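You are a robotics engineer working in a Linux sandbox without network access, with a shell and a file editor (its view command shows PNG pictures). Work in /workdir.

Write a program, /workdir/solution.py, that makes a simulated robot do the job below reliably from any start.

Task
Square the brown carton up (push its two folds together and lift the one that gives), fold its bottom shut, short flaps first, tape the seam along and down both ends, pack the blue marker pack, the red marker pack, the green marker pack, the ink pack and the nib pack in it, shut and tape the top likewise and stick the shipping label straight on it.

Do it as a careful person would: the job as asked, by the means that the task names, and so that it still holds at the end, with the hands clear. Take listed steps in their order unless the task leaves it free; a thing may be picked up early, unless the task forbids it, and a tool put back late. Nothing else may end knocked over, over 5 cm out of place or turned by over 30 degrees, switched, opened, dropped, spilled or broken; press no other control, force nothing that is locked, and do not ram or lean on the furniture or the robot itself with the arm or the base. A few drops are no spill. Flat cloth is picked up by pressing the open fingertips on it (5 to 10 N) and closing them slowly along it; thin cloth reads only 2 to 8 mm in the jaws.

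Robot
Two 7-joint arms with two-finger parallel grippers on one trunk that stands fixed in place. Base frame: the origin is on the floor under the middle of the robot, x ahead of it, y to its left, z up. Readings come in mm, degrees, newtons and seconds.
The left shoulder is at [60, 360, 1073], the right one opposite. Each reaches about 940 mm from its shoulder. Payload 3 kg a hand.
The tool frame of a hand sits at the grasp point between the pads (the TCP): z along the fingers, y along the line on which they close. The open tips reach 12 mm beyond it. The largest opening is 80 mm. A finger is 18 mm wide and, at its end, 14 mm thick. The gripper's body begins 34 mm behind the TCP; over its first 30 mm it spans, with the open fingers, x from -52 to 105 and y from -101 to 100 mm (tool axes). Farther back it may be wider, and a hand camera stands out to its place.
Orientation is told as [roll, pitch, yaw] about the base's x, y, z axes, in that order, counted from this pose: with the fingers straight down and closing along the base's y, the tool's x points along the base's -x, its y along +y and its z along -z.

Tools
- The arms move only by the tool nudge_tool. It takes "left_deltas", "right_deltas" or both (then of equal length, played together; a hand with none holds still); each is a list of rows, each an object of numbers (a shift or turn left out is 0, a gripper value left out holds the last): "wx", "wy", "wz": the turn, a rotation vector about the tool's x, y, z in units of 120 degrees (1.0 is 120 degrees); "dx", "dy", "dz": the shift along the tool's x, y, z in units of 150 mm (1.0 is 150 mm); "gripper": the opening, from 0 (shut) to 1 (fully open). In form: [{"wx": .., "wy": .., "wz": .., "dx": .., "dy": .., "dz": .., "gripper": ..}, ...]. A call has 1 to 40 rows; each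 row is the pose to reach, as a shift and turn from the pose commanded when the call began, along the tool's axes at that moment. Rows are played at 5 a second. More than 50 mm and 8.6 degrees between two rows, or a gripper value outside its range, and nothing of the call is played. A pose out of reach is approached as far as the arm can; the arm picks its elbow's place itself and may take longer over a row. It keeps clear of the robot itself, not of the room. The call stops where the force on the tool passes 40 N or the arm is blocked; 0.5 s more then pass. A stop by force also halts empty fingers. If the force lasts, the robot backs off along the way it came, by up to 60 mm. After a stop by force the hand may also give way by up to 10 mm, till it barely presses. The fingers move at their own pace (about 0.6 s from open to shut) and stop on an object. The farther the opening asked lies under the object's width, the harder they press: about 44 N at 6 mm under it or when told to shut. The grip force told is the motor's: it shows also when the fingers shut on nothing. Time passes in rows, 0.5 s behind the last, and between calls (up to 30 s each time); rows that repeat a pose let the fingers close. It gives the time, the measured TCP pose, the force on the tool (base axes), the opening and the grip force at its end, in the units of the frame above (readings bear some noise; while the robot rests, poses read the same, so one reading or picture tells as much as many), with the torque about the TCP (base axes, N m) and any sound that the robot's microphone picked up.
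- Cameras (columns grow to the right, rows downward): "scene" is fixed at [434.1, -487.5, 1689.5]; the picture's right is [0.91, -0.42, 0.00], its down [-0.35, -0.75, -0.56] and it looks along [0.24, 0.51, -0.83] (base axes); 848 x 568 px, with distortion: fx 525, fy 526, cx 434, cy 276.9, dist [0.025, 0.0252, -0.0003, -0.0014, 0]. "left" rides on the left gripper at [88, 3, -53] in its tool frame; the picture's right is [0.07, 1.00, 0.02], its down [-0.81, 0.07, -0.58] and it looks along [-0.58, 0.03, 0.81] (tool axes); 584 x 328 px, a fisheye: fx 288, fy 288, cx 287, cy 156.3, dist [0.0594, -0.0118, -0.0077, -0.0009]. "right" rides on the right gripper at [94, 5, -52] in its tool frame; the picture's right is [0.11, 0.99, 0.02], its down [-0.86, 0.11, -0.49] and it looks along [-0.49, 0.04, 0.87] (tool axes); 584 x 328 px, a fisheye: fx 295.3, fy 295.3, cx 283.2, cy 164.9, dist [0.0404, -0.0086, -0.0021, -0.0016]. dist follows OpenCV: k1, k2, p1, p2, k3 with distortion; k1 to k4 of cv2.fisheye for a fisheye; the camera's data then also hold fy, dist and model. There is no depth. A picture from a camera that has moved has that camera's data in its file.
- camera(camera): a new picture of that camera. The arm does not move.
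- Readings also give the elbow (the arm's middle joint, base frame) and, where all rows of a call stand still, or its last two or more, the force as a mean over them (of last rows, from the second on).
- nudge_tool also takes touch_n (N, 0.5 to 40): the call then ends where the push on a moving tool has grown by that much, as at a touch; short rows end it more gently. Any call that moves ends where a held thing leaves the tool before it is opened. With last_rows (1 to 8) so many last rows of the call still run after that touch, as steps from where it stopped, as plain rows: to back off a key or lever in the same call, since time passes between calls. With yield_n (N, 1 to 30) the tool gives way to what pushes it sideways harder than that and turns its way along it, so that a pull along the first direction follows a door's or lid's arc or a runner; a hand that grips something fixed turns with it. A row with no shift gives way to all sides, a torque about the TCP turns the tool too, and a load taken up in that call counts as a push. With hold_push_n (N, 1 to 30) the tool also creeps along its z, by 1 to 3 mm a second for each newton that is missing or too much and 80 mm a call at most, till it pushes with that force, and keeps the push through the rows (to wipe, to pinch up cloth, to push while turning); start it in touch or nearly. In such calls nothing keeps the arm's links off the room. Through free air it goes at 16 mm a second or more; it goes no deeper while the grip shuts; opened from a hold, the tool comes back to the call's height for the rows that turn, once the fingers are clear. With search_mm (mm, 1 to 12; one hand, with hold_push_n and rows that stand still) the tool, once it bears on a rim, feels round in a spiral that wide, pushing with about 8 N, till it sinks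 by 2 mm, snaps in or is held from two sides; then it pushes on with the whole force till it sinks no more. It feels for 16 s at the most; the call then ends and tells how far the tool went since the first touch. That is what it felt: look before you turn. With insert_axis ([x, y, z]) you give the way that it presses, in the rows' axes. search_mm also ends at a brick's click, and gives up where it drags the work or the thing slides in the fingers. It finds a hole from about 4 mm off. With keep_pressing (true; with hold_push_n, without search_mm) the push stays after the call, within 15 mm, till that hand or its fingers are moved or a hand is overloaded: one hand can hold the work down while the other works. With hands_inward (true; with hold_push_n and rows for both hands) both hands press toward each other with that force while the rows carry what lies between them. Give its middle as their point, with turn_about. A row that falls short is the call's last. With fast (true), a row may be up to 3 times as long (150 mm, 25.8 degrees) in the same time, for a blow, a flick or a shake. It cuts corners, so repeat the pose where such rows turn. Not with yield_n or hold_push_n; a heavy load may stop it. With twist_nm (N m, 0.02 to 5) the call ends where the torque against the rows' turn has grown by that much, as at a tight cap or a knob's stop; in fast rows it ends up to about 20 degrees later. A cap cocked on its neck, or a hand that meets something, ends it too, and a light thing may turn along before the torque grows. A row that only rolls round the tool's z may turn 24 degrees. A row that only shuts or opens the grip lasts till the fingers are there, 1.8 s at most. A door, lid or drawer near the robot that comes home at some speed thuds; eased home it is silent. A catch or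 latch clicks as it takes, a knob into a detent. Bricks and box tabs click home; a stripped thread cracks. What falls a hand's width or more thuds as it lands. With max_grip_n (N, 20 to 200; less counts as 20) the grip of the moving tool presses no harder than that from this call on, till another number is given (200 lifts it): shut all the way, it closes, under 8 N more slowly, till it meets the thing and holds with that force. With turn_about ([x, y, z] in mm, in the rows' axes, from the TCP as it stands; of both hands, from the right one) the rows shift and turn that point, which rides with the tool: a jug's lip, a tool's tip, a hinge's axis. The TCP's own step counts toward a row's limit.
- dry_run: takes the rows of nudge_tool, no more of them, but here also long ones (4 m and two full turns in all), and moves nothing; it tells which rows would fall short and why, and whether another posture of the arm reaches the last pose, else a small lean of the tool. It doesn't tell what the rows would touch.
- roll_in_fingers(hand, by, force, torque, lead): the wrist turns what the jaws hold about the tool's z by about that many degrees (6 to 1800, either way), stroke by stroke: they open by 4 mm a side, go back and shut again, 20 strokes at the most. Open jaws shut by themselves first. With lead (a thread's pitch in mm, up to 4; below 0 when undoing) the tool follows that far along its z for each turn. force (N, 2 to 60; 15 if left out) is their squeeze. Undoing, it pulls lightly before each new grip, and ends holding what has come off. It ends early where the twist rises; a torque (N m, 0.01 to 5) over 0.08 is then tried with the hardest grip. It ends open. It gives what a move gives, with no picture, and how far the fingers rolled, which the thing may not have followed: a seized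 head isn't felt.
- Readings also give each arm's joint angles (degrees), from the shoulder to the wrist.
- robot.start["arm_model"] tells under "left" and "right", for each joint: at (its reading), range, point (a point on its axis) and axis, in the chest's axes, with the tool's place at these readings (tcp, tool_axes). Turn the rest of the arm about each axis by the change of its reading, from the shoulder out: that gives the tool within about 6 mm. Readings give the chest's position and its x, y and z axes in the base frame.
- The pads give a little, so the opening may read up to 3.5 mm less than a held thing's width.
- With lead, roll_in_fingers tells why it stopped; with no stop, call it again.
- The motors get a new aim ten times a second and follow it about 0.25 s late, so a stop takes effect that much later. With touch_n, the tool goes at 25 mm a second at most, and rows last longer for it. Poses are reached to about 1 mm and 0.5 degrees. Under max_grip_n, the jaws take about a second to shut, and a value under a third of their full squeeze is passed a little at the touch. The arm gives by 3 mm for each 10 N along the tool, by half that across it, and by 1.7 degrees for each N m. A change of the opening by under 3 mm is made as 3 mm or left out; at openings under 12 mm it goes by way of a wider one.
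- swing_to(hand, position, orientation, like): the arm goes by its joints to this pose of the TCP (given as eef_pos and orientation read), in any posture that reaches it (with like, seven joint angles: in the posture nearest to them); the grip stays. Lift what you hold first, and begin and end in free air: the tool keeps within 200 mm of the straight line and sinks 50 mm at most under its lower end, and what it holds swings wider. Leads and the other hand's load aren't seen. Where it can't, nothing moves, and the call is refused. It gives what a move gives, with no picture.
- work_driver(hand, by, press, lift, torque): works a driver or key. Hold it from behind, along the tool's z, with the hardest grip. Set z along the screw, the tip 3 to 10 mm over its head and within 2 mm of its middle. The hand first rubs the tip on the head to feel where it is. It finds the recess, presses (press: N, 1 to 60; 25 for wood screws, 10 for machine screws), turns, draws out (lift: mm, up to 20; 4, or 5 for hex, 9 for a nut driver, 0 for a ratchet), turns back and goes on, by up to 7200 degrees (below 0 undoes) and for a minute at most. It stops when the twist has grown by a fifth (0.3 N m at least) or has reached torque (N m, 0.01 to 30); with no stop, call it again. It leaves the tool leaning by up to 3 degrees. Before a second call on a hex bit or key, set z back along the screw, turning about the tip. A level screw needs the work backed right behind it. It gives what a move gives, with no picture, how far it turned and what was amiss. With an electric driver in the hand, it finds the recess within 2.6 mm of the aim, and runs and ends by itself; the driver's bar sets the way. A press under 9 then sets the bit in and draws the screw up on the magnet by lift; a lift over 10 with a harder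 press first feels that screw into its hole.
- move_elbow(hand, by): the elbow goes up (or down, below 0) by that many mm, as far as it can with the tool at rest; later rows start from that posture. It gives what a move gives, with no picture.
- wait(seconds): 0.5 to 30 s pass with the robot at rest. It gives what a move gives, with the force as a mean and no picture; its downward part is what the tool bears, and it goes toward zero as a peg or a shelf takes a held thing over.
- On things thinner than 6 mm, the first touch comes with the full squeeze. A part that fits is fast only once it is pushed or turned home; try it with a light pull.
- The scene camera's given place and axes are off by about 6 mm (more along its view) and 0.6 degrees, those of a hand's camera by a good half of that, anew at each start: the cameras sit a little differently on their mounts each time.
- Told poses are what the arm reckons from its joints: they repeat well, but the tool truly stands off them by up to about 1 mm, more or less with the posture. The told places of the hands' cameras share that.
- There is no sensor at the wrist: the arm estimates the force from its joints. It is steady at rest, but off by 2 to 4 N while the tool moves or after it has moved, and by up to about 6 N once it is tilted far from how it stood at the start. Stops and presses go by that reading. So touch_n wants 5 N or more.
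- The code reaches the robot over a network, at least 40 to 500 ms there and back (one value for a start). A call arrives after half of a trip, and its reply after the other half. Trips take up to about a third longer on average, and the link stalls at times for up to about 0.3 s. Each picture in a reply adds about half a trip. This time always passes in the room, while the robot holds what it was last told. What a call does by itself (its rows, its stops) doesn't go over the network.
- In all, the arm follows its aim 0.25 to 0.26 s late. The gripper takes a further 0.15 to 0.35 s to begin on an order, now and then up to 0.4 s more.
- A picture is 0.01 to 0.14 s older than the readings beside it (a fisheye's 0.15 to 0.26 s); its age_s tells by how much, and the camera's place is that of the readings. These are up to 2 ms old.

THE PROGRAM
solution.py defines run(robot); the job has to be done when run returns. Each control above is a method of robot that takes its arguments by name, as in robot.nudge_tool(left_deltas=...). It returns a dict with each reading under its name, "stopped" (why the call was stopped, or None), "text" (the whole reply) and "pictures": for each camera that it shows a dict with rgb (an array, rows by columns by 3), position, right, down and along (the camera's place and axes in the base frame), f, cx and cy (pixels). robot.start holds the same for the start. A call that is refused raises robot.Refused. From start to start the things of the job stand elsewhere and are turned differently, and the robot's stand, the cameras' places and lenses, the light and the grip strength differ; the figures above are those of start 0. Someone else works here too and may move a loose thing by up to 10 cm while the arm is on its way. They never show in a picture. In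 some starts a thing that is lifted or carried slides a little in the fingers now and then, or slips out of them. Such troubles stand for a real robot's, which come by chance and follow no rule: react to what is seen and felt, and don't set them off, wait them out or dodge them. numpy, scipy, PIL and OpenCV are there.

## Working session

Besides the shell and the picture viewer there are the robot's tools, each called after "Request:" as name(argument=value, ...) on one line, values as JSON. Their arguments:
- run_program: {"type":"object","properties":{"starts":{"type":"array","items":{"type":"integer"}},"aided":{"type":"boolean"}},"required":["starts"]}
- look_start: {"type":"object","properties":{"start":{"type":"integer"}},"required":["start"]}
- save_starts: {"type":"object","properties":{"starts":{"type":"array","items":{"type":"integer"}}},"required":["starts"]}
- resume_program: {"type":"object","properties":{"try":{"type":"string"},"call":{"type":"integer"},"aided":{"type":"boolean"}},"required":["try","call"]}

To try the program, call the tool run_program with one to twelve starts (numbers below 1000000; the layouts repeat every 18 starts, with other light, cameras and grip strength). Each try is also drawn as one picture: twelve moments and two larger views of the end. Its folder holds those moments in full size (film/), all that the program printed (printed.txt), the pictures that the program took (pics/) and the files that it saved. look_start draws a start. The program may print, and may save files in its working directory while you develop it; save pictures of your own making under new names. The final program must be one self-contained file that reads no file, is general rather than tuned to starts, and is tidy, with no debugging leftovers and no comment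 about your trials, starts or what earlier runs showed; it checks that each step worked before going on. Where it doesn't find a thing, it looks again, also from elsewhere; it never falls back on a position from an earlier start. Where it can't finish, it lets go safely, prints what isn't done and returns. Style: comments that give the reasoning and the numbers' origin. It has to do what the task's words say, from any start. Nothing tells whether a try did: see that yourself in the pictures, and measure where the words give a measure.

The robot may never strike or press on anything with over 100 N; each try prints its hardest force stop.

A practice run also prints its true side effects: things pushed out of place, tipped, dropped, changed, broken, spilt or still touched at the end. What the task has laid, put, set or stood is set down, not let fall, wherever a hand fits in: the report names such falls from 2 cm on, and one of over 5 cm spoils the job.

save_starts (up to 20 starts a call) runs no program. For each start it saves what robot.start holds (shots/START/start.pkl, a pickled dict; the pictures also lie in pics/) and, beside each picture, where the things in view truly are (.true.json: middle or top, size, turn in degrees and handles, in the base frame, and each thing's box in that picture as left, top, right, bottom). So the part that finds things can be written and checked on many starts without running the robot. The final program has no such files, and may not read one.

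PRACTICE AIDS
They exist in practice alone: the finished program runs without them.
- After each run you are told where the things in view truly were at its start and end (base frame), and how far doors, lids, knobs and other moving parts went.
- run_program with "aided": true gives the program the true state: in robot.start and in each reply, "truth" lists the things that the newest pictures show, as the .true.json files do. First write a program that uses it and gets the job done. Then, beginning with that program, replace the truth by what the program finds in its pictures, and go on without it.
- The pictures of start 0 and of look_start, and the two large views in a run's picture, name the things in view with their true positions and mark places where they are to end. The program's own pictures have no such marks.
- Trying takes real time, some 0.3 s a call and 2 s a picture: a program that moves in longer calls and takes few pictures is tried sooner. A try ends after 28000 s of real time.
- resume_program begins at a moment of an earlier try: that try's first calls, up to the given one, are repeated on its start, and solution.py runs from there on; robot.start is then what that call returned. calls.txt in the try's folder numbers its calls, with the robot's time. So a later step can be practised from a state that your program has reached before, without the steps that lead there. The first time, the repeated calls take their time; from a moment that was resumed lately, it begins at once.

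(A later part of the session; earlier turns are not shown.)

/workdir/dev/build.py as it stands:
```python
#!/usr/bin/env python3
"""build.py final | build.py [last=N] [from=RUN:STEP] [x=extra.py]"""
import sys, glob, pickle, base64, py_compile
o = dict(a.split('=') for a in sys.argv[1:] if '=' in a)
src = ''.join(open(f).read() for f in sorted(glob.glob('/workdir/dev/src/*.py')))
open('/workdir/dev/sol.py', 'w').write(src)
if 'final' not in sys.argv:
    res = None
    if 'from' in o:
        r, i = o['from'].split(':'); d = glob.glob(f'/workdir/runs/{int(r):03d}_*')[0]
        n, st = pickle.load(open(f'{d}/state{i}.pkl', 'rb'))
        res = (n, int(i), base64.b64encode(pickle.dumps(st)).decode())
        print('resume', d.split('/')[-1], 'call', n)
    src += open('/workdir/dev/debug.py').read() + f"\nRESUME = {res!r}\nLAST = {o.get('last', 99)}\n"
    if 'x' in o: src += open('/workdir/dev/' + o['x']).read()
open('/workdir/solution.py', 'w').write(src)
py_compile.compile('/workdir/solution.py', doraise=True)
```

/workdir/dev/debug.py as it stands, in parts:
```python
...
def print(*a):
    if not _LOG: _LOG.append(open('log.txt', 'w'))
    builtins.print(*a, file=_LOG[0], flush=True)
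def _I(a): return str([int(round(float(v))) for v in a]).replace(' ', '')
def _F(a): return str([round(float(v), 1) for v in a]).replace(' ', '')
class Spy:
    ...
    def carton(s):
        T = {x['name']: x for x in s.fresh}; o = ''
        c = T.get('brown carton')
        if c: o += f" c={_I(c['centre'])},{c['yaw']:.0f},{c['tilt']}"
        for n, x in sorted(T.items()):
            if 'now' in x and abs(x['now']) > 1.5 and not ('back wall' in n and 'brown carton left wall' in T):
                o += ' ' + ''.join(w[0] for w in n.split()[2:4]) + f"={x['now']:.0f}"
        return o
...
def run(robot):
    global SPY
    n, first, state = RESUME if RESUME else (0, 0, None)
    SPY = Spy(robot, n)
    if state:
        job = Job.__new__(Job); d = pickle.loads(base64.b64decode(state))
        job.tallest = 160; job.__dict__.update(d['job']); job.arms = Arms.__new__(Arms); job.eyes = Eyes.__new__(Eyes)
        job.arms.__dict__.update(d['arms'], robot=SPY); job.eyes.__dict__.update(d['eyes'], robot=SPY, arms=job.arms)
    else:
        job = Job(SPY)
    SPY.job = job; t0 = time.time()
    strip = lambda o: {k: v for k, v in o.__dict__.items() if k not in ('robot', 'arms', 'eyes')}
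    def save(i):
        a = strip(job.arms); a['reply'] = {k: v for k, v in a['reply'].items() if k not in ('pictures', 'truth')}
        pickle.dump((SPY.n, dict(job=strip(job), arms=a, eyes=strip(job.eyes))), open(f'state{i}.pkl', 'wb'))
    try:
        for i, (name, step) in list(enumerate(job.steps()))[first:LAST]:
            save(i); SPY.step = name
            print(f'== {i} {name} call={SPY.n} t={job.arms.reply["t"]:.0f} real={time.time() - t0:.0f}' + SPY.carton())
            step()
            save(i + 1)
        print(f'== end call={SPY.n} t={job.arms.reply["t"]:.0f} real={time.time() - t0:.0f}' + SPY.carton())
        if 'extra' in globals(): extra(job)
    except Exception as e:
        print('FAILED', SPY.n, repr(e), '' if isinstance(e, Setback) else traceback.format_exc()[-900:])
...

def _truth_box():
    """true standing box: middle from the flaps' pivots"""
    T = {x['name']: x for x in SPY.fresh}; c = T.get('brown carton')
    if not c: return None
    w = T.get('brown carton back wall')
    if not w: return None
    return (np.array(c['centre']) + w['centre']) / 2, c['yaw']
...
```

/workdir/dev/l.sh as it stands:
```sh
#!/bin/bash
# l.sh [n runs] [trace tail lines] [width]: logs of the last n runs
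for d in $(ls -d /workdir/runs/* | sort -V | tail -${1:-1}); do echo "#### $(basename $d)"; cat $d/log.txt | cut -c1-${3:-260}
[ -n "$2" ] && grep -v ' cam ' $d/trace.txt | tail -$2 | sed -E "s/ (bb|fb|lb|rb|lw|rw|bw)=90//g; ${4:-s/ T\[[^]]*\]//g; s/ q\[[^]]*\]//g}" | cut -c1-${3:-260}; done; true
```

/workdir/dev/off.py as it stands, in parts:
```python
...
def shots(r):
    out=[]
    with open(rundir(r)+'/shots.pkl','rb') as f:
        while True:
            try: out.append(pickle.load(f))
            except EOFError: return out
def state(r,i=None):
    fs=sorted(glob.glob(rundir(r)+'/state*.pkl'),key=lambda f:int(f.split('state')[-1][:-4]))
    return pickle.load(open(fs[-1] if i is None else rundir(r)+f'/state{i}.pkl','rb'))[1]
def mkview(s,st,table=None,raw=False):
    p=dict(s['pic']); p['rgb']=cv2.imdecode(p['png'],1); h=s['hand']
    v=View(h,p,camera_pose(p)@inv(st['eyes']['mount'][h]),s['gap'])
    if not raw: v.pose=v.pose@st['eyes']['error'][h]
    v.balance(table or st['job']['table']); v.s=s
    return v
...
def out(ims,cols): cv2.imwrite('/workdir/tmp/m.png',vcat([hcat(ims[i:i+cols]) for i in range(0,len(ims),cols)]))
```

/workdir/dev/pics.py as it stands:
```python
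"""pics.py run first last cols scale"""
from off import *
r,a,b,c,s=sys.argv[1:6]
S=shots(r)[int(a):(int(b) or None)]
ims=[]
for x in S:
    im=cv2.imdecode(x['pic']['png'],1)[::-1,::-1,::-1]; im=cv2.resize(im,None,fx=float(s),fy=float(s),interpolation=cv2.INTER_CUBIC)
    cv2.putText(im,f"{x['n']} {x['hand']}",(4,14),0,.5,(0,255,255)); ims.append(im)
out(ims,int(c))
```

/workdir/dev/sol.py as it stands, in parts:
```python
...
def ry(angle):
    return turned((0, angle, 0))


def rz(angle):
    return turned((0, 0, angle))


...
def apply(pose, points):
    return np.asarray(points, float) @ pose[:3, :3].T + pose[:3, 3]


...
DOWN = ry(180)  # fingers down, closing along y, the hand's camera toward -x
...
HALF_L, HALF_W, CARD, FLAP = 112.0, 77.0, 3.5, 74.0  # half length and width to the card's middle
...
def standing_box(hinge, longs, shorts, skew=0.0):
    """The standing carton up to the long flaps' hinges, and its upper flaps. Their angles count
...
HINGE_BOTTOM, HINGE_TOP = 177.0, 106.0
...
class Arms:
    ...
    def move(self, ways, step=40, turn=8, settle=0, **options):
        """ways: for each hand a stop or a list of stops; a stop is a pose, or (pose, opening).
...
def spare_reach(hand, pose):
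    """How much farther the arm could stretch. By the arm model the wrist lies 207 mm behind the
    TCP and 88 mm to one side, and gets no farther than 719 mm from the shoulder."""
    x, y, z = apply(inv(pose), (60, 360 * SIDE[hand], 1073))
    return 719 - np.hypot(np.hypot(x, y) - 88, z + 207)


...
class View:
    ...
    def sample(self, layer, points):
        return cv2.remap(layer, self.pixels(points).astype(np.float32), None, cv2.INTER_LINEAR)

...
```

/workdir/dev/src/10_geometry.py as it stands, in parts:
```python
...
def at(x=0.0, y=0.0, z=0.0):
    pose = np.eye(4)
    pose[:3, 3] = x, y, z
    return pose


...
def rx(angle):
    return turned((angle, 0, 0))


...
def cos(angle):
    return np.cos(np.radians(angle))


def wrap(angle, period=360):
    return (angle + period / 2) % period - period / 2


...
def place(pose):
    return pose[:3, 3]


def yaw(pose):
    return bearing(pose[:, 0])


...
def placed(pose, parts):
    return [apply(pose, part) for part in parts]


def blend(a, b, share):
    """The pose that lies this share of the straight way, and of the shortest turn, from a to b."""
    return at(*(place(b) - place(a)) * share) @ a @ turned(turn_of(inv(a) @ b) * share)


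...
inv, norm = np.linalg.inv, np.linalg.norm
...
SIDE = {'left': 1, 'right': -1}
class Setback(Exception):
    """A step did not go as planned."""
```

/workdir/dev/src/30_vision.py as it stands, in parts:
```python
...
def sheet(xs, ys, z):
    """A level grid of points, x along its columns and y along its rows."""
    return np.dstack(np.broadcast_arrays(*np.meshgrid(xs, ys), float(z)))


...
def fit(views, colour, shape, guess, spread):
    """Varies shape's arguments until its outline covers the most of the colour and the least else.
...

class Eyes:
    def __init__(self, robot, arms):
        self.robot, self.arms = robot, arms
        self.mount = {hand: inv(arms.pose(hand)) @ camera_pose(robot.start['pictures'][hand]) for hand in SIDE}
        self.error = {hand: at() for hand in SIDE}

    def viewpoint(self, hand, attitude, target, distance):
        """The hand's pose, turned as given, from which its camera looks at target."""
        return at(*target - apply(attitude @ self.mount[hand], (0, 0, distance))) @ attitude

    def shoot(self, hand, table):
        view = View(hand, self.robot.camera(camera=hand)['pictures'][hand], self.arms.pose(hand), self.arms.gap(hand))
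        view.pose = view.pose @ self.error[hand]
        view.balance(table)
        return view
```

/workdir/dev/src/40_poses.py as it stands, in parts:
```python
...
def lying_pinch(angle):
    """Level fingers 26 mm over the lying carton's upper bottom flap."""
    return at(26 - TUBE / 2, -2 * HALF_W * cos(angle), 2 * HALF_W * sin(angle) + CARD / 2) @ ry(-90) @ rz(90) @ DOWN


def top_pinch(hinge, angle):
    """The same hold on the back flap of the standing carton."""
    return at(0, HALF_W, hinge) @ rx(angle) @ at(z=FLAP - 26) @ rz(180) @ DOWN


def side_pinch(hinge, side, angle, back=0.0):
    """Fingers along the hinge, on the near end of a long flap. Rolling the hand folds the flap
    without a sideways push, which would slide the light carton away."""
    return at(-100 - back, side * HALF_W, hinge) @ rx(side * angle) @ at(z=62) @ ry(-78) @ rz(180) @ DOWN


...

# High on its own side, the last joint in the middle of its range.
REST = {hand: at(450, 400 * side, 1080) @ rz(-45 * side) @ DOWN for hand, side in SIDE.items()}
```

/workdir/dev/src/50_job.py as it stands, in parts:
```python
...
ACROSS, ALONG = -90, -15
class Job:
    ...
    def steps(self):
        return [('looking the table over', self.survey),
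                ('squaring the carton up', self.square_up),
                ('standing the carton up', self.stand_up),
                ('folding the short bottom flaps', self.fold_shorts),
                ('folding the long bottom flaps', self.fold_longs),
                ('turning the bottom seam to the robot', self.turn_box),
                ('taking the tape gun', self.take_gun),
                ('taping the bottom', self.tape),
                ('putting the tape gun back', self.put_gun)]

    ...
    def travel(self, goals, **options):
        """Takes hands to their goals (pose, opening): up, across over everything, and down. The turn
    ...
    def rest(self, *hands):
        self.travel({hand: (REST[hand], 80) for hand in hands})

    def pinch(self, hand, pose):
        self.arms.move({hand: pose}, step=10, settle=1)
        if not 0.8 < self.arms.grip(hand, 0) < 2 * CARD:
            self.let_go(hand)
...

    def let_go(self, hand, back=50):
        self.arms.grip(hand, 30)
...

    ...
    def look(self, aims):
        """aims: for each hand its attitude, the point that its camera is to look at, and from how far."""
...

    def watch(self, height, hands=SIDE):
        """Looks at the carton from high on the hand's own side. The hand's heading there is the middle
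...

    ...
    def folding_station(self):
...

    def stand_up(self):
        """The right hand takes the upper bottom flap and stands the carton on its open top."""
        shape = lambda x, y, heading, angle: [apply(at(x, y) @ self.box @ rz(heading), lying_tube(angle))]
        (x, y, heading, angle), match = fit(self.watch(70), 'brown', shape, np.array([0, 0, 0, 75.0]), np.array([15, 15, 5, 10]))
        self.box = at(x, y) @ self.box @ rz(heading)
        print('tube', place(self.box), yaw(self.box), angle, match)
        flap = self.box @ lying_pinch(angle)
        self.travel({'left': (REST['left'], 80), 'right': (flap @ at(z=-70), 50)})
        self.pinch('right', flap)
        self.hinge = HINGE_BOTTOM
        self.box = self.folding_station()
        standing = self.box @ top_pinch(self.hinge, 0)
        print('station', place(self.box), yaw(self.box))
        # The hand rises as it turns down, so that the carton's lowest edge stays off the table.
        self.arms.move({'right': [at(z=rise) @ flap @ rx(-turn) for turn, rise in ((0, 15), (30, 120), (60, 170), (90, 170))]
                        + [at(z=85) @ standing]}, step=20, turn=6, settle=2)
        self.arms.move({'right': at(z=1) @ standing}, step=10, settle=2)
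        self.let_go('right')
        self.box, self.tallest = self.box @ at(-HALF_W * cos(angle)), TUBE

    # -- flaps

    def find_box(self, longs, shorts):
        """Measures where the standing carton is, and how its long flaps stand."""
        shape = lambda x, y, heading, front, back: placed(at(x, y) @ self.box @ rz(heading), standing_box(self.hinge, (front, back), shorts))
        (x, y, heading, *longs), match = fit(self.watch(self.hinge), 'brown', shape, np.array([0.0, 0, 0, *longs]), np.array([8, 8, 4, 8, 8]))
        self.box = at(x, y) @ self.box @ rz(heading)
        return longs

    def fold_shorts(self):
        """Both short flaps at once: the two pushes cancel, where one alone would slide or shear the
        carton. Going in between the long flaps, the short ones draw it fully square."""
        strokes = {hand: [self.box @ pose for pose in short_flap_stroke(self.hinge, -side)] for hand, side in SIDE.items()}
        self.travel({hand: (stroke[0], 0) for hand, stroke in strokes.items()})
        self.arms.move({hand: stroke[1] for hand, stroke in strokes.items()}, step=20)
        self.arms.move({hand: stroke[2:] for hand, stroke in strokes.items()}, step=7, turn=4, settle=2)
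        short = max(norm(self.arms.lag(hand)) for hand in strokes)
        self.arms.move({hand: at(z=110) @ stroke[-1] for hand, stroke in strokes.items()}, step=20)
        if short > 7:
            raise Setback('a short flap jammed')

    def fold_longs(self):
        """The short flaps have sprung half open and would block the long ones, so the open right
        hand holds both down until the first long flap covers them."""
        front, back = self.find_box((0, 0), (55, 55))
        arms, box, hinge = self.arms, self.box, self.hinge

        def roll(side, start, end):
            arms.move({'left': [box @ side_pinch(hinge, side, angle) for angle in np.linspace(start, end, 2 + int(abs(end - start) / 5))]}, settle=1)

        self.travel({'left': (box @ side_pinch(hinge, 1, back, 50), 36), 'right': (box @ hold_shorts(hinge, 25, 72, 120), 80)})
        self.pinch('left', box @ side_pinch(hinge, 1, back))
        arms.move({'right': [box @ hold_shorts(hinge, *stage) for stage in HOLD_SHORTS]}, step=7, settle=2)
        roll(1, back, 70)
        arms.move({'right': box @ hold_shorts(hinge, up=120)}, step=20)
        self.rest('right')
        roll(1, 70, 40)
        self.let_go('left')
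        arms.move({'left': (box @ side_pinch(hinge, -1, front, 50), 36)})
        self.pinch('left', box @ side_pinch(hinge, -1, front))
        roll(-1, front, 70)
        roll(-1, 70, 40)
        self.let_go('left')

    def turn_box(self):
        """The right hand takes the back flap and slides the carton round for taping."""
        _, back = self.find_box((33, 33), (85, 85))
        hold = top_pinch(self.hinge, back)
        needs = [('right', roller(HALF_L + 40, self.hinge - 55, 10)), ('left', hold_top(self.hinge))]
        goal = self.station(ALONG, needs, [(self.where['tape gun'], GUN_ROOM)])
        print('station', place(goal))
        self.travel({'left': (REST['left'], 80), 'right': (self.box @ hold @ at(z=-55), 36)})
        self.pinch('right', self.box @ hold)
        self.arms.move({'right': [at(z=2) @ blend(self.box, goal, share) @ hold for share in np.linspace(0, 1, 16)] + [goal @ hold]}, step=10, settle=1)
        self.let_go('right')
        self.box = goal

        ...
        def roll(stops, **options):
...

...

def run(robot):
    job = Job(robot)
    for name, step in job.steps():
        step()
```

Request:
resume_program(try="053_start42", call=105, aided=true)

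```text
start 42: the program ran to its end; ended at 347 s after 29 calls; force stops 0; side effects: none; picture: runs/055_start42/film.png
truly, at the start (base frame, mm): brown carton middle [697.0, 68.0, 746.0], turned -93.0 degrees; marker pack middle [612.0, 304.0, 755.0], turned -94.0 degrees; brown carton inside top [652.0, 70.0, 822.0], turned -93.0 degrees; marker pack middle [799.0, 295.0, 755.0], turned -76.0 degrees; marker pack middle [705.0, 258.0, 755.0], turned -105.0 degrees; ink pack middle [911.0, 237.0, 764.0], turned -113.0 degrees; nib pack middle [862.0, 393.0, 764.0], turned -84.0 degrees; shipping label middle [869.0, -442.0, 819.0], turned -85.0 degrees; brown carton right bottom flap middle [603.0, -113.0, 748.0], turned to -0.0 degrees (shut 90.0, open 0.0); brown carton back bottom flap middle [601.0, -78.0, 755.0], turned to 0.0 degrees (shut 90.0, open 0.0); brown carton right wall middle [688.0, -117.0, 748.0], turned to 2.0 degrees (shut 90.0, open 0.0); brown carton back wall middle [690.0, -82.0, 755.0], turned to 178.0 degrees (shut 90.0, open 0.0); red tape gun middle [691.0, -283.0, 773.0], turned -8.0 degrees; brown carton right top flap middle [773.0, -121.0, 748.0], turned to -0.0 degrees (shut 90.0, open 0.0); brown carton back top flap middle [779.0, -86.0, 755.0], turned to 0.0 degrees (shut 90.0, open 0.0); brown carton front bottom flap middle [608.0, 72.0, 746.0], turned to 0.0 degrees (shut 90.0, open 0.0)
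truly, at the end (base frame, mm): brown carton middle [651.0, -119.0, 870.0], turned -16.0 degrees; marker pack middle [612.0, 304.0, 755.0], turned -94.0 degrees; brown carton inside top [672.0, -45.0, 915.0], turned -16.0 degrees; marker pack middle [799.0, 295.0, 755.0], turned -76.0 degrees; marker pack middle [705.0, 258.0, 755.0], turned -105.0 degrees; ink pack middle [911.0, 237.0, 764.0], turned -113.0 degrees; nib pack middle [862.0, 393.0, 764.0], turned -84.0 degrees; shipping label middle [869.0, -442.0, 819.0], turned -85.0 degrees; red tape gun middle [693.0, -284.0, 773.0], turned -9.0 degrees; brown carton front top flap middle [651.0, -119.0, 782.0], turned to 0.2 degrees (shut 90.0, open 0.0); brown carton front bottom flap middle [661.0, -82.0, 921.0], turned to 90.1 degrees (shut 90.0, open 0.0); brown carton right bottom flap middle [743.0, -65.0, 917.0], turned to 90.0 degrees (shut 90.0, open 0.0); brown carton right wall middle [779.0, -75.0, 870.0], turned to 89.9 degrees (shut 90.0, open 0.0); brown carton right top flap middle [779.0, -75.0, 785.0], turned to 0.0 degrees (shut 90.0, open 0.0); brown carton left bottom flap middle [601.0, -25.0, 917.0], turned to 90.0 degrees (shut 90.0, open 0.0); brown carton left wall middle [564.0, -15.0, 870.0], turned to 89.9 degrees (shut 90.0, open 0.0)
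truly, parts that move: brown carton right bottom flap turns from 90 (shut) to 0 (open) degrees: -0 at the start, -0 to 107 on the way, 90 at the end; brown carton back bottom flap turns from 90 (shut) to 0 (open) degrees: 0 at the start, -2.4 to 90.3 on the way, 90.3 at the end; brown carton right wall turns from 90 (shut) to 0 (open) degrees: 2 at the start, 2 to 89.9 on the way, 89.9 at the end; brown carton back wall turns from 90 (shut) to 0 (open) degrees: 178 at the start, 90.1 to 178 on the way, 90.1 at the end; brown carton right top flap turns from 90 (shut) to 0 (open) degrees: -0 at the start, -0 to -0 on the way, 0 at the end; brown carton back top flap turns from 90 (shut) to 0 (open) degrees: 0 at the start, 0 to 1.5 on the way, 0.8 at the end; brown carton front bottom flap turns from 90 (shut) to 0 (open) degrees: 0 at the start, -1.1 to 90.2 on the way, 90.1 at the end; brown carton left wall turns from 90 (shut) to 0 (open) degrees: 81.9 at the start, 81.1 to 89.9 on the way, 89.9 at the end
```

```bash
cd /workdir/dev && ./l.sh 1 34 200 's/ q\[[^]]*\]//g; s/:[0-9]+//g'
```

```text
#### 055_start42
== 7 taping the bottom call=105 t=251 real=0 c=[650,-119,870],-15,90 bb=32 fb=33 lb=85 lw=90 rb=85 rw=90
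low 5.402125757477961
heard: rip, ripheard: ripheard: rip, rip, rip, ripheard: rip, rip, rip, rip, rip, rip, ripheard: ripheard: ripheard: snap
== 8 putting the tape gun back call=130 t=334 real=94 c=[651,-119,870],-16,90 bb=90 fb=90 lb=90 lw=90 rb=90 rw=90
== end call=134 t=347 real=104 c=[651,-119,870],-16,90 fb=90 lb=90 lw=90 rb=90 rw=90
106 tape R[878,-106,306] e[0.4,-0.8,0.8] F[-1,0,-6] g21.9 T[0.2,0.2,0.5] c=[650,-119,870],-15, G[4,0,0][5,1,-1]
107 travel<tape L[593,-24,272] e[-0.6,0.3,-0.6] F[-2,-1,1] g80.1 T[0.1,-0.2,0.3] rF[-3,1,-7] c=[650,-119,870],-15, G[5,1,0][4,0,-2]
108 tape L[593,-24,239] e[-0.3,-0.1,1.6] F[-1,0,5] g80.1 T[-0.1,0.0,0.2] rF[-3,0,-7] c=[649,-119,870],-16, G[4,1,0][4,0,-1]
109 tape L[593,-24,189] e[0.0,-0.6,4.4] F[2,-1,11] g28.8 T[0.0,0.2,0.3] rF[-3,0,-7] c=[649,-119,870],-16, G[4,1,0][4,0,-2]
110 tape lF[2,0,11] R[846,-97,302] e[-0.3,0.9,1.2] F[-2,0,-9] g21.9 T[0.7,0.0,0.3] c=[649,-119,870],-16, G[4,1,0][5,0,-1]
111 tape lF[-1,0,10] R[828,-92,302] e[1.2,-1.1,0.7] F[5,1,-8] g22.2 T[0.3,-0.6,0.6] c=[648,-119,870],-16, G[4,1,0][5,0,-1]
112 tape lF[-1,0,10] R[828,-92,350] e[0.8,-0.9,0.7] F[3,0,-6] g22.2 T[0.1,-0.6,0.5] c=[648,-119,870],-16, G[4,2,0][5,-1,-2] !!  heard: rip, rip
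113 tape lF[-1,0,10] R[798,-83,383] e[-0.3,0.9,0.7] F[-1,1,-6] g21.9 T[0.3,0.1,0.3] c=[648,-119,870],-16, G[5,0,0][6,0,-2]
114 tape lF[-1,0,10] R[798,-83,380] e[-0.5,0.4,0.9] F[-1,1,-6] g21.9 T[0.2,0.1,0.4] c=[648,-119,870],-16, G[5,1,0][5,0,-2]
115 tape lF[-1,0,10] R[798,-83,377] e[0.2,0.1,1.9] F[-2,2,-2] g21.9 T[0.3,0.2,0.4] c=[648,-119,870],-16, G[5,1,0][5,0,-2] !!  heard: rip
116 tape lF[0,-1,10] R[798,-83,376] e[0.0,-0.2,3.6] F[-1,1,2] g21.9 T[0.3,0.2,0.4] c=[648,-119,870],-16, G[5,0,0][5,0,-2]
117 tape lF[-1,0,9] R[705,-57,378] e[-0.1,-0.4,3.6] F[0,1,1] g21.9 T[0.5,0.1,0.4] c=[648,-119,870],-16, G[5,1,-1][5,0,-2] !!  heard: rip, rip, rip, rip
118 tape L[573,127,277] e[-0.7,0.1,0.2] F[0,-1,1] g0.0 T[0.1,-0.2,0.1] c=[648,-119,870],-16, G[5,1,0][5,0,-2]
119 tape R[556,-15,378] e[0.1,0.3,2.8] F[-2,1,2] g21.9 T[0.6,-0.2,0.2] c=[648,-119,870],-16, G[5,0,0][5,0,-2] !!  heard: rip, rip, rip, rip, rip, rip, rip
120 tape R[407,27,297] e[-0.2,0.1,0.4] F[-2,1,-6] g21.9 T[0.4,0.4,0.4] c=[649,-119,870],-16, G[5,1,0][5,0,-2]
121 tape L[702,-4,196] e[-0.0,-0.2,-0.2] F[-1,-1,1] g0.0 T[0.0,0.0,-0.1] c=[650,-119,870],-16, G[5,1,0][5,0,-2]
122 tape L[702,-4,188] e[-0.0,-0.1,5.4] F[-3,0,11] g0.0 T[0.1,0.0,-0.1] rF[-2,1,-7] c=[650,-119,870],-16, G[5,0,0][6,0,-2]
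123 tape L[702,-4,185] e[-0.0,-0.1,7.6] F[-5,1,15] g0.0 T[0.2,0.1,-0.1] rF[-2,1,-7] c=[650,-119,870],-16, G[5,0,0][6,0,-2]
124 tape lF[0,-2,14] R[417,24,297] e[-3.1,1.3,0.6] F[-8,3,-6] g22.2 T[0.7,1.0,0.4] c=[652,-120,870],-16, G[5,-1,0][6,2,-2] !!  heard: rip
125 tape lF[1,-2,14] R[417,24,245] e[-2.4,0.9,0.5] F[-6,2,-6] g22.5 T[0.6,1.1,0.5] c=[652,-120,870],-16, G[6,-1,-1][5,2,-1] !!  heard: rip
126 tape lF[0,-2,14] R[445,16,272] e[-1.5,0.7,0.6] F[-4,1,-7] g22.5 T[0.6,0.8,0.5] c=[652,-120,870],-16, G[6,-1,0][5,2,-2]
127 tape lF[0,-2,14] R[455,13,279] e[-1.3,0.3,0.8] F[-4,0,-6] g22.5 T[0.4,0.7,0.4] c=[652,-120,870],-16, G[5,-1,-1][6,2,-2] !!  heard: snap
128 tape lF[0,-2,14] R[410,26,283] e[-0.5,-0.2,1.2] F[0,3,-7] g22.5 T[0.5,0.4,0.3] c=[652,-120,870],-16, G[6,0,-1][6,2,-2]
129 travel<rest L[450,400,335] e[0.0,-0.1,0.6] F[0,-1,1] g79.5 T[0.1,0.0,0.1] rF[-1,3,-7] c=[651,-119,870],-16, G[6,-1,0][6,1,-2]
130 tape R[639,-278,334] e[0.2,0.6,0.2] F[-2,2,-6] g22.2 T[0.2,0.3,0.3] c=[651,-119,870],-16, G[5,0,-1][5,1,-1]
131 put_gun R[589,-285,272] e[-0.3,0.3,1.1] F[1,-1,-6] g21.9 T[0.1,0.4,0.4] c=[651,-119,870],-16, G[6,-1,-1][6,0,-2]
132 put_gun R[642,-294,31] e[-0.5,0.1,0.7] F[0,0,-1] g21.9 T[-0.1,0.2,0.1] c=[651,-119,870],-16, G[5,0,-1][6,0,-1]
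133 put_gun R[642,-294,31] e[-0.3,0.3,0.8] F[0,0,2] g56.1 T[0.0,0.1,0.1] c=[651,-119,870],-16,
134 put_gun R[642,-294,131] e[0.3,0.2,0.9] F[-1,0,-1] g56.1 T[0.0,0.1,0.1] c=[651,-119,870],-16,
```

```bash
cd /workdir/dev && cat > x.py <<'E'

def extra(job):
    job.tallest = 180
    B = job.box
    job.look({'left': (rz(-15) @ ry(-15) @ DOWN, apply(B, (-100, 0, 150)), 240)})
    job.rest('left')
    job.look({'right': (rz(125) @ ry(-5) @ DOWN, apply(B, (90, -20, 150)), 220)})
E
python3 build.py from=55:9 x=x.py
```

```text
resume 055_start42 call 134
```

Request:
resume_program(try="055_start42", call=134, aided=true)

```text
start 42: the program ran to its end; ended at 362 s after 5 calls; force stops 0; side effects: none; picture: runs/056_start42/film.png
truly, at the start (base frame, mm): brown carton middle [697.0, 68.0, 746.0], turned -93.0 degrees; marker pack middle [612.0, 304.0, 755.0], turned -94.0 degrees; brown carton inside top [652.0, 70.0, 822.0], turned -93.0 degrees; marker pack middle [799.0, 295.0, 755.0], turned -76.0 degrees; marker pack middle [705.0, 258.0, 755.0], turned -105.0 degrees; ink pack middle [911.0, 237.0, 764.0], turned -113.0 degrees; nib pack middle [862.0, 393.0, 764.0], turned -84.0 degrees; shipping label middle [869.0, -442.0, 819.0], turned -85.0 degrees; brown carton right bottom flap middle [603.0, -113.0, 748.0], turned to -0.0 degrees (shut 90.0, open 0.0); brown carton back bottom flap middle [601.0, -78.0, 755.0], turned to 0.0 degrees (shut 90.0, open 0.0); brown carton right wall middle [688.0, -117.0, 748.0], turned to 2.0 degrees (shut 90.0, open 0.0); brown carton back wall middle [690.0, -82.0, 755.0], turned to 178.0 degrees (shut 90.0, open 0.0); red tape gun middle [691.0, -283.0, 773.0], turned -8.0 degrees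; brown carton right top flap middle [773.0, -121.0, 748.0], turned to -0.0 degrees (shut 90.0, open 0.0); brown carton back top flap middle [779.0, -86.0, 755.0], turned to 0.0 degrees (shut 90.0, open 0.0); brown carton front bottom flap middle [608.0, 72.0, 746.0], turned to 0.0 degrees (shut 90.0, open 0.0)
truly, at the end (base frame, mm): brown carton middle [651.0, -119.0, 870.0], turned -16.0 degrees; marker pack middle [612.0, 304.0, 755.0], turned -94.0 degrees; brown carton inside top [672.0, -45.0, 915.0], turned -16.0 degrees; marker pack middle [799.0, 295.0, 755.0], turned -76.0 degrees; marker pack middle [705.0, 258.0, 755.0], turned -105.0 degrees; ink pack middle [911.0, 237.0, 764.0], turned -113.0 degrees; nib pack middle [862.0, 393.0, 764.0], turned -84.0 degrees; shipping label middle [869.0, -442.0, 819.0], turned -85.0 degrees; brown carton right bottom flap middle [743.0, -65.0, 917.0], turned to 90.0 degrees (shut 90.0, open 0.0); brown carton front bottom flap middle [661.0, -82.0, 921.0], turned to 90.1 degrees (shut 90.0, open 0.0); brown carton right wall middle [779.0, -75.0, 870.0], turned to 89.9 degrees (shut 90.0, open 0.0); brown carton back bottom flap middle [682.0, -8.0, 921.0], turned to 90.3 degrees (shut 90.0, open 0.0); brown carton left bottom flap middle [601.0, -25.0, 917.0], turned to 90.0 degrees (shut 90.0, open 0.0); brown carton back wall middle [692.0, 29.0, 870.0], turned to 90.1 degrees (shut 90.0, open 0.0); brown carton right top flap middle [779.0, -75.0, 785.0], turned to 0.0 degrees (shut 90.0, open 0.0); brown carton front top flap middle [651.0, -119.0, 782.0], turned to 0.2 degrees (shut 90.0, open 0.0)
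truly, parts that move: brown carton right bottom flap turns from 90 (shut) to 0 (open) degrees: -0 at the start, -0 to 90 on the way, 90 at the end; brown carton back bottom flap turns from 90 (shut) to 0 (open) degrees: 0 at the start, 0 to 90.3 on the way, 90.3 at the end; brown carton right wall turns from 90 (shut) to 0 (open) degrees: 2 at the start, 2 to 89.9 on the way, 89.9 at the end; brown carton back wall turns from 90 (shut) to 0 (open) degrees: 178 at the start, 90.1 to 178 on the way, 90.1 at the end; brown carton right top flap turns from 90 (shut) to 0 (open) degrees: -0 at the start, -0 to -0 on the way, 0 at the end; brown carton back top flap turns from 90 (shut) to 0 (open) degrees: 0 at the start, 0 to 1.5 on the way, 1.5 at the end; brown carton front bottom flap turns from 90 (shut) to 0 (open) degrees: 0 at the start, 0 to 90.2 on the way, 90.1 at the end; brown carton left bottom flap turns from 90 (shut) to 0 (open) degrees: 85.1 at the start, 85.1 to 90 on the way, 90 at the end
```

```bash
cd /workdir/dev && ./l.sh; python3 pics.py 56 0 0 2 1.1
```

```text
#### 056_start42
== end call=134 t=347 real=0 c=[651,-119,870],-16,90 bb=90 fb=90 lb=90 lw=90 rb=90 rw=90
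```

View /workdir/tmp/m.png

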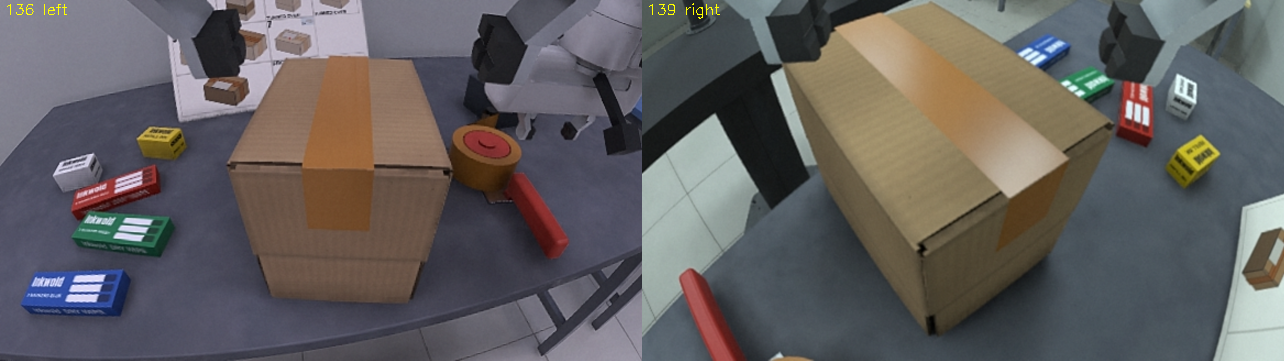

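```bash
cd /workdir/dev && cat > t3.py <<'E'
from off import *
st=state(55,9); B=st['job']['box']; V=[mkview(s,st) for s in shots(56)]
top=178.75; L=113.75
def unrolled(s,v):
    s,v=np.meshgrid(s,v); return np.dstack([np.clip(s,-L,L),v,top-np.maximum(abs(s)-L,0)])
ims=[]
for v in V:
    im=v.sample(v.rgb,apply(B,unrolled(np.arange(-220,220.),np.arange(-85,85.))))
    ims.append(cv2.resize(np.clip(im[...,::-1]*90,0,255).astype(np.uint8),None,fx=1.4,fy=1.4))
    S=np.r_[-L-np.array([50,30,10]),np.arange(-5.5,6)*19,L+np.array([10,30,50])]
    c=lambda vs: np.array([np.log(v.sample(v.rgb,apply(B,unrolled(s+np.arange(-4,5.),vs))).mean((0,1))+.05) for s in S])
    d=c(np.r_[-17:-8,8:17.])-c(np.r_[-40:-31,31:40.]); np.set_printoptions(precision=2); print(d.T)
out(ims,2)
E
python3 t3.py
```

```text
[[ 0.06  0.08  0.09  0.25  0.05  0.04  0.04  0.06  0.06  0.06  0.07  0.07  0.07  0.08  0.06  0.09  0.06  0.04]
 [-0.11 -0.1  -0.09  0.05 -0.14 -0.15 -0.13 -0.11 -0.1  -0.1  -0.09 -0.07 -0.08 -0.05 -0.15 -0.05 -0.07 -0.06]
 [-0.46 -0.44 -0.44 -0.31 -0.47 -0.46 -0.42 -0.37 -0.34 -0.32 -0.29 -0.26 -0.25 -0.21 -0.4  -0.21 -0.23 -0.2 ]]
[[ 0.02  0.01  0.6   0.65  0.22  0.2   0.21  0.2   0.17  0.12  0.1   0.09  0.13  0.25  0.4   0.08  0.04  0.04]
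 [ 0.03  0.02  0.54  0.48  0.18  0.18  0.19  0.17  0.11  0.01 -0.05 -0.06  0.04  0.25  0.44 -0.14 -0.17 -0.17]
 [ 0.05  0.04  0.51  0.33  0.22  0.25  0.28  0.23  0.11 -0.07 -0.21 -0.19  0.03  0.38  0.61 -0.47 -0.48 -0.46]]
```

View /workdir/tmp/m.png

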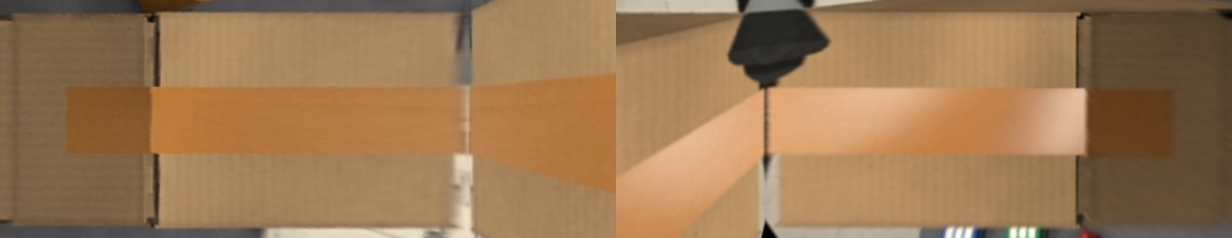

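```bash
cd /workdir/dev
python3 - <<'E'
p='src/40_poses.py'; s=open(p).read()
s=s.replace('''def side_pinch(''','''END_PINCH = at(HALF_L, 0, HINGE_TOP - CARD + FLAP - 26) @ rz(90) @ DOWN  # likewise on a short top flap


def clasp(side, gap):
    """Level fingertips on a long wall, this far off it; they stand 36 mm apart to pass on a turn."""
    return at(-65, side * (HALF_W + CARD / 2 + 12 + gap), 150) @ ry(-45) @ rx(-90 * side) @ rz(90 * side) @ DOWN


def fold_out_stroke(side, angle):
    """Shut fingers inside a long top flap that is bent this far out. The far hand ends leaning
    toward the robot, for reach."""
    lean = np.interp(angle, (0, 125), (8, -10) if side == 1 else (25, 10))
    tip = apply(at(0, side * HALF_W, HINGE_TOP - 2) @ rx(-side * angle), (0, -10 * side, 55))
    return at(*tip) @ rx(-side * lean) @ rz(-90 * side) @ DOWN @ at(z=-9)


def side_pinch(''')
s=s.replace('''# High on its own side''','''# The left camera sees the top and the near end, the right one the top and the far end.
TAPE_VIEWS = {'left': at(-170, 10, 105) @ ry(-12) @ DOWN, 'right': at(205, -105, 150) @ rz(105) @ rx(-15) @ ry(-12) @ DOWN}

# High on its own side''')
open(p,'w').write(s)
p='src/30_vision.py'; s=open(p).read()
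s=s.replace('''class Eyes:''','''def bare_places(views, lid):
    """Counts the places along the seam and 50 mm down both ends that look no different from the card
    beside them. Tape is more orange, or paler where it glares. lid lies in the middle of the top."""
    end = HALF_L + CARD / 2
    places = [lid @ at(along) for along in np.linspace(-102, 102, 12)]
    places += [lid @ at(s * end, 0, -down) @ ry(s * 90) for s in (1, -1) for down in (12, 30, 48)]
    patches = [sheet(range(-4, 5), np.r_[-far:-near, near:far], 0) for near, far in ((7, 16), (32, 42))]

    def taped(view, spot):
        inside, beside = (view.sample(view.rgb, apply(spot, patch)).mean((0, 1)) + 0.05 for patch in patches)
        in_sight = apply(inv(spot), place(view.pose))[2] > 0 and all(view.sample(view.clear, apply(spot, p)).all() for p in patches)
        print('   ', view.hand, in_sight, round(norm(np.log(inside / beside)), 2)) if 0 else 0
        return in_sight and norm(np.log(inside / beside)) > 0.15

    return sum(not any(taped(view, spot) for view in views) for spot in places)


class Eyes:''').replace("""        print('   ', view.hand, in_sight, round(norm(np.log(inside / beside)), 2)) if 0 else 0
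""","")
open(p,'w').write(s)
p='src/50_job.py'; s=open(p).read()
s=s.replace("""('putting the tape gun back', self.put_gun)]""","""('putting the tape gun back', self.put_gun),
                ('checking the tape', self.check_tape),
                ('tipping the carton', self.tumble),
                ('standing the carton on its bottom', self.stand_upright),
                ('folding the long top flaps out', self.fold_out)]""")
a=s.index("        flap = self.box @ lying_pinch(angle)"); b=s.index("    # -- flaps")
s=s[:a]+'''        self.hinge = HINGE_BOTTOM
        self.stand(self.box @ lying_pinch(angle), top_pinch(self.hinge, 0))
        self.box = self.box @ at(-HALF_W * cos(angle))

    def stand(self, flap, hold):
        """Takes the lying carton by the flap on top, lets it swing down and stands it across the table."""
        self.travel({'left': (REST['left'], 80), 'right': (flap @ at(z=-70), 50)})
        self.pinch('right', flap)
        self.box = self.folding_station()
        print('station', place(self.box))
        # The hand rises as it turns down, so that the carton's lowest edge stays off the table.
        self.arms.move({'right': [at(z=rise) @ flap @ rx(-turn) for turn, rise in ((0, 15), (30, 120), (60, 170), (90, 170))]
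                        + [at(z=85) @ self.box @ hold]}, step=20, turn=6, settle=2)
        self.arms.move({'right': self.box @ hold}, step=10, settle=2)
        self.let_go('right')
        self.tallest, self.longs, self.shorts = self.hinge + FLAP, (0, 0), (0, 0)

'''+s[b:]
a=s.index("    def find_box"); b=s.index("    def fold_shorts")
s=s[:a]+'''    def find_box(self):
        """Measures where the carton is, and how its long flaps stand."""
        shape = lambda x, y, heading, *longs: placed(slid(self.box, x, y, heading), standing_box(self.hinge, longs, self.shorts))
        views = self.watch(self.hinge)
        (x, y, heading, *self.longs), match = fit(views, 'brown', shape, np.array([0.0, 0, 0, *self.longs]), np.array([8, 8, 4, 8, 8]))
        self.box = slid(self.box, x, y, heading)
        return views

'''+s[b:]
s=s.replace("""            raise Setback('a short flap jammed')
""","""            raise Setback('a short flap jammed')
        self.shorts = (55, 55)
""")
s=s.replace("""        front, back = self.find_box((0, 0), (55, 55))
        arms, box, hinge = self.arms, self.box, self.hinge
""","""        self.find_box()
        arms, box, hinge, (front, back) = self.arms, self.box, self.hinge, self.longs
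""")
s=s.replace("""        roll(-1, 70, 40)
        self.let_go('left')
""","""        roll(-1, 70, 40)
        self.let_go('left')
        self.longs, self.shorts = (33, 33), (85, 85)
""")
s=s.replace("""        _, back = self.find_box((33, 33), (85, 85))
        hold = top_pinch(self.hinge, back)""","""        self.find_box()
        hold = top_pinch(self.hinge, self.longs[1])""").replace("self.find_box((33, 33), (85, 85))","self.find_box()")
b=s.index("def run(robot):")
s=s[:b].rstrip()+'''

    def check_tape(self):
        self.longs, self.shorts = (90, 90), (90, 90)
        self.find_box()
        lid = self.box @ at(z=self.hinge + CARD / 2)
        self.travel({hand: (lid @ pose, 80) for hand, pose in TAPE_VIEWS.items()}, settle=3)
        print('bare', bare_places([self.eyes.shoot(hand, self.table) for hand in SIDE], lid))

    # -- turning over

    def tumble(self):
        """Both hands clasp the carton and lay it on its far end, its open top toward the robot."""
        def both(box, gap):
            return {hand: box @ clasp(side, gap) for hand, side in SIDE.items()}

        def turning(tilt, height):
            middle = blend(self.box @ at(-65), at(*place(self.box)) @ at(20), tilt / 90)
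            return middle @ at(z=height) @ ry(tilt) @ at(65, 0, -150)

        self.travel({hand: (pose, 36) for hand, pose in both(self.box, 25).items()})
        self.arms.move(both(self.box, -6), step=5, settle=2)  # 6 mm of overlap make about 12 N
        ways = [both(turning(tilt, height), -6) for tilt, height in [(0, 230)] + [(t, 250) for t in range(15, 76, 15)] + [(90, 210)]]
        self.arms.move({hand: [way[hand] for way in ways] for hand in SIDE}, step=15, turn=6)
        lying = turning(90, HALF_L + CARD / 2 + 65)
        self.arms.move(both(lying, -6), step=5, settle=2)
        self.arms.move(both(lying, 25), step=6)
        self.box, self.hinge, self.longs, self.shorts = lying @ at(z=HINGE_BOTTOM + CARD / 2) @ ry(180), HINGE_TOP, (0, 0), (0, 0)

    def stand_upright(self):
        self.find_box()
        self.stand(self.box @ END_PINCH, END_PINCH)

    # -- packing

    def fold_out(self):
        """The palm is wider than the carton. With the long flaps bent out, it gets 74 mm deeper."""
        self.find_box()
        far = max(SIDE, key=lambda hand: spare_reach(hand, self.box @ fold_out_stroke(1, 60)))
        sides = {hand: 1 if hand == far else -1 for hand in SIDE}

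        def strokes(angles):
            return {hand: [self.box @ fold_out_stroke(side, angle) for angle in angles] for hand, side in sides.items()}

        self.travel({hand: (at(z=45) @ way[0], 0) for hand, way in strokes([-6]).items()})
        self.arms.move(strokes([-6, *range(5, 126, 20)]), step=7, settle=2)
        self.arms.move(strokes([100, 70, 50]), step=10)
        self.longs = (-62, -62)
        self.find_box()


'''+s[b:]
open(p,'w').write(s)
p='src/10_geometry.py'; s=open(p).read()
s=s.replace('''def blend(a, b, share):''','''def slid(pose, x, y, heading):
    """The pose shifted over the table and turned on the spot."""
    return at(x, y) @ at(*place(pose)) @ rz(heading) @ at(*-place(pose)) @ pose


def blend(a, b, share):''')
open(p,'w').write(s)
p='debug.py'; s=open(p).read()
s=s.replace("job.tallest = 160;","job.longs = job.shorts = (0, 0);")
a=s.index("def _truth_box")
s=s[:a]+'''def _truth_box(job):
    T = {x['name']: x for x in SPY.fresh}; c = T.get('brown carton')
    if not c: return ''
    e = -apply(inv(job.box), c['centre']); e[1] -= np.sign(e[1]) * HALF_W; e[2] += job.hinge - 52
    return 'err ' + _F(np.r_[e, wrap(yaw(job.box) - c['yaw'], 180)])
_find = Job.find_box
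def _fb(self, *a, **k):
    old = self.box; r = _find(self, *a, **k)
    print('  box:', _I(np.r_[place(self.box)[:2], yaw(self.box)]), 'moved', _I(np.r_[place(inv(old) @ self.box)[:2], yaw(inv(old) @ self.box)]), _I(self.longs), _truth_box(self), SPY.carton().split(' ', 2)[-1].replace('=90', ''))
    return r
Job.find_box = _fb
'''
open(p,'w').write(s)
E
cat > q.sh <<'E'
#!/bin/bash
# q.sh [n]: calls whose joints come within 12 deg of a limit
python3 - ${1:-1} <<'P'
import glob,re,sys
LO=[-164,-99,-164,20,-164,-33,-209];HI=[164,99,164,174,164,179,119]
for d in sorted(glob.glob('/workdir/runs/*'),key=lambda d:int(d.split('/')[-1].split('_')[0]))[-int(sys.argv[1]):]:
    seen={}
    for l in open(d+'/trace.txt'):
        for h,q in re.findall(r' ([LR])\[.*? q\[(.*?)\]',l):
            q=list(map(int,q.split(',')))
            if any(a<lo+12 or a>hi-12 for a,lo,hi in zip(q,LO,HI)) or abs(q[0])>80: seen[re.sub(r':\d+','',l.split()[1])+h]=f"{l.split()[0]}{q}".replace(' ','')
    print(d.split('/')[-1],'; '.join(f'{k} {v}' for k,v in seen.items()))
P
E
chmod +x q.sh; ./q.sh 4; python3 build.py from=55:9
```

```text
053_start42 travel<fold_shortsL 64[-94,-25,108,110,32,64,1]; fold_shortsL 67[-111,-18,128,115,69,61,-21]; travel<lookL 97[-103,34,132,125,-18,64,-23]; travel<fold_longsL 71[-140,-46,134,98,108,99,48]; pinch<fold_longsL 83[-118,-24,128,128,104,88,38]; fold_longsL 85[-126,-38,130,115,105,103,82]; let_go<fold_longsL 87[-131,-38,128,115,101,107,81]; travel<turn_boxL 91[-128,45,130,143,-34,73,-22]; travel<take_gunL 100[-128,45,130,143,-34,73,-22]; travel<take_gunR 100[-95,-41,102,129,55,48,-20]; take_gunR 105[-135,-48,120,80,34,123,-9]; tapeR 151[-92,10,132,151,142,50,-28]; travel<tapeL 107[-103,-17,138,118,4,26,20]; tapeL 139[-127,-48,140,79,53,68,-15]; travel<restL 152[-132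,42,133,144,-32,71,-24]
054_start42 travel<lookR 162[24,62,26,24,-38,106,-65]
055_start42 tapeR 128[-94,11,134,152,143,50,-30]; travel<tapeL 107[-103,-17,138,118,4,26,20]; tapeL 123[-126,-49,138,78,55,69,-15]; travel<restL 129[-130,44,132,143,-33,72,-23]
056_start42 travel<lookL 135[-100,-1,142,128,-10,38,34]; travel<restL 137[-125,48,128,143,-37,75,-20]
resume 055_start42 call 134
```

Request:
resume_program(try="055_start42", call=134, aided=true)

```text
start 42: the program ran to its end; ended at 380 s after 12 calls; force stops 0; side effects: none; picture: runs/057_start42/film.png
truly, at the start (base frame, mm): brown carton middle [697.0, 68.0, 746.0], turned -93.0 degrees; marker pack middle [612.0, 304.0, 755.0], turned -94.0 degrees; brown carton inside top [652.0, 70.0, 822.0], turned -93.0 degrees; marker pack middle [799.0, 295.0, 755.0], turned -76.0 degrees; marker pack middle [705.0, 258.0, 755.0], turned -105.0 degrees; ink pack middle [911.0, 237.0, 764.0], turned -113.0 degrees; nib pack middle [862.0, 393.0, 764.0], turned -84.0 degrees; shipping label middle [869.0, -442.0, 819.0], turned -85.0 degrees; brown carton right bottom flap middle [603.0, -113.0, 748.0], turned to -0.0 degrees (shut 90.0, open 0.0); brown carton back bottom flap middle [601.0, -78.0, 755.0], turned to 0.0 degrees (shut 90.0, open 0.0); brown carton right wall middle [688.0, -117.0, 748.0], turned to 2.0 degrees (shut 90.0, open 0.0); brown carton back wall middle [690.0, -82.0, 755.0], turned to 178.0 degrees (shut 90.0, open 0.0); red tape gun middle [691.0, -283.0, 773.0], turned -8.0 degrees; brown carton right top flap middle [773.0, -121.0, 748.0], turned to -0.0 degrees (shut 90.0, open 0.0); brown carton back top flap middle [779.0, -86.0, 755.0], turned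 to 0.0 degrees (shut 90.0, open 0.0); brown carton front bottom flap middle [608.0, 72.0, 746.0], turned to 0.0 degrees (shut 90.0, open 0.0)
truly, at the end (base frame, mm): brown carton middle [667.0, -123.0, 857.0], turned 90.0 degrees; marker pack middle [612.0, 304.0, 755.0], turned -94.0 degrees; marker pack middle [799.0, 295.0, 755.0], turned -76.0 degrees; marker pack middle [705.0, 258.0, 755.0], turned -105.0 degrees; ink pack middle [911.0, 237.0, 764.0], turned -113.0 degrees; nib pack middle [862.0, 393.0, 764.0], turned -84.0 degrees; shipping label middle [869.0, -442.0, 819.0], turned -85.0 degrees; brown carton left wall middle [667.0, -46.0, 969.0], turned to 89.9 degrees (shut 90.0, open 0.0); brown carton left top flap middle [582.0, -46.0, 969.0], turned to 0.0 degrees (shut 90.0, open 0.0); brown carton left bottom flap middle [713.0, -46.0, 931.0], turned to 89.9 degrees (shut 90.0, open 0.0); brown carton back wall middle [667.0, 31.0, 858.0], turned to 90.1 degrees (shut 90.0, open 0.0); brown carton front bottom flap middle [717.0, -85.0, 857.0], turned to 90.1 degrees (shut 90.0, open 0.0); brown carton front top flap middle [578.0, -123.0, 857.0], turned to 0.1 degrees (shut 90.0, open 0.0); brown carton back top flap middle [578.0, 30.0, 858.0], turned to 1.4 degrees (shut 90.0, open 0.0); brown carton back bottom flap middle [717.0, -7.0, 858.0], turned to 90.2 degrees (shut 90.0, open 0.0); red tape gun middle [693.0, -284.0, 773.0], turned -9.0 degrees
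truly, parts that move: brown carton right bottom flap turns from 90 (shut) to 0 (open) degrees: -0 at the start, -0 to 90 on the way, 89.9 at the end; brown carton back bottom flap turns from 90 (shut) to 0 (open) degrees: 0 at the start, 0 to 90.3 on the way, 90.2 at the end; brown carton right wall turns from 90 (shut) to 0 (open) degrees: 2 at the start, 2 to 89.9 on the way, 89.9 at the end; brown carton back wall turns from 90 (shut) to 0 (open) degrees: 178 at the start, 90.1 to 178 on the way, 90.1 at the end; brown carton right top flap turns from 90 (shut) to 0 (open) degrees: -0 at the start, -0 to -0 on the way, 0 at the end; brown carton back top flap turns from 90 (shut) to 0 (open) degrees: 0 at the start, 0 to 1.5 on the way, 1.4 at the end; brown carton front bottom flap turns from 90 (shut) to 0 (open) degrees: 0 at the start, 0 to 90.1 on the way, 90.1 at the end; brown carton front top flap turns from 90 (shut) to 0 (open) degrees: 0.2 at the start, 0.1 to 0.2 on the way, 0.1 at the end
```

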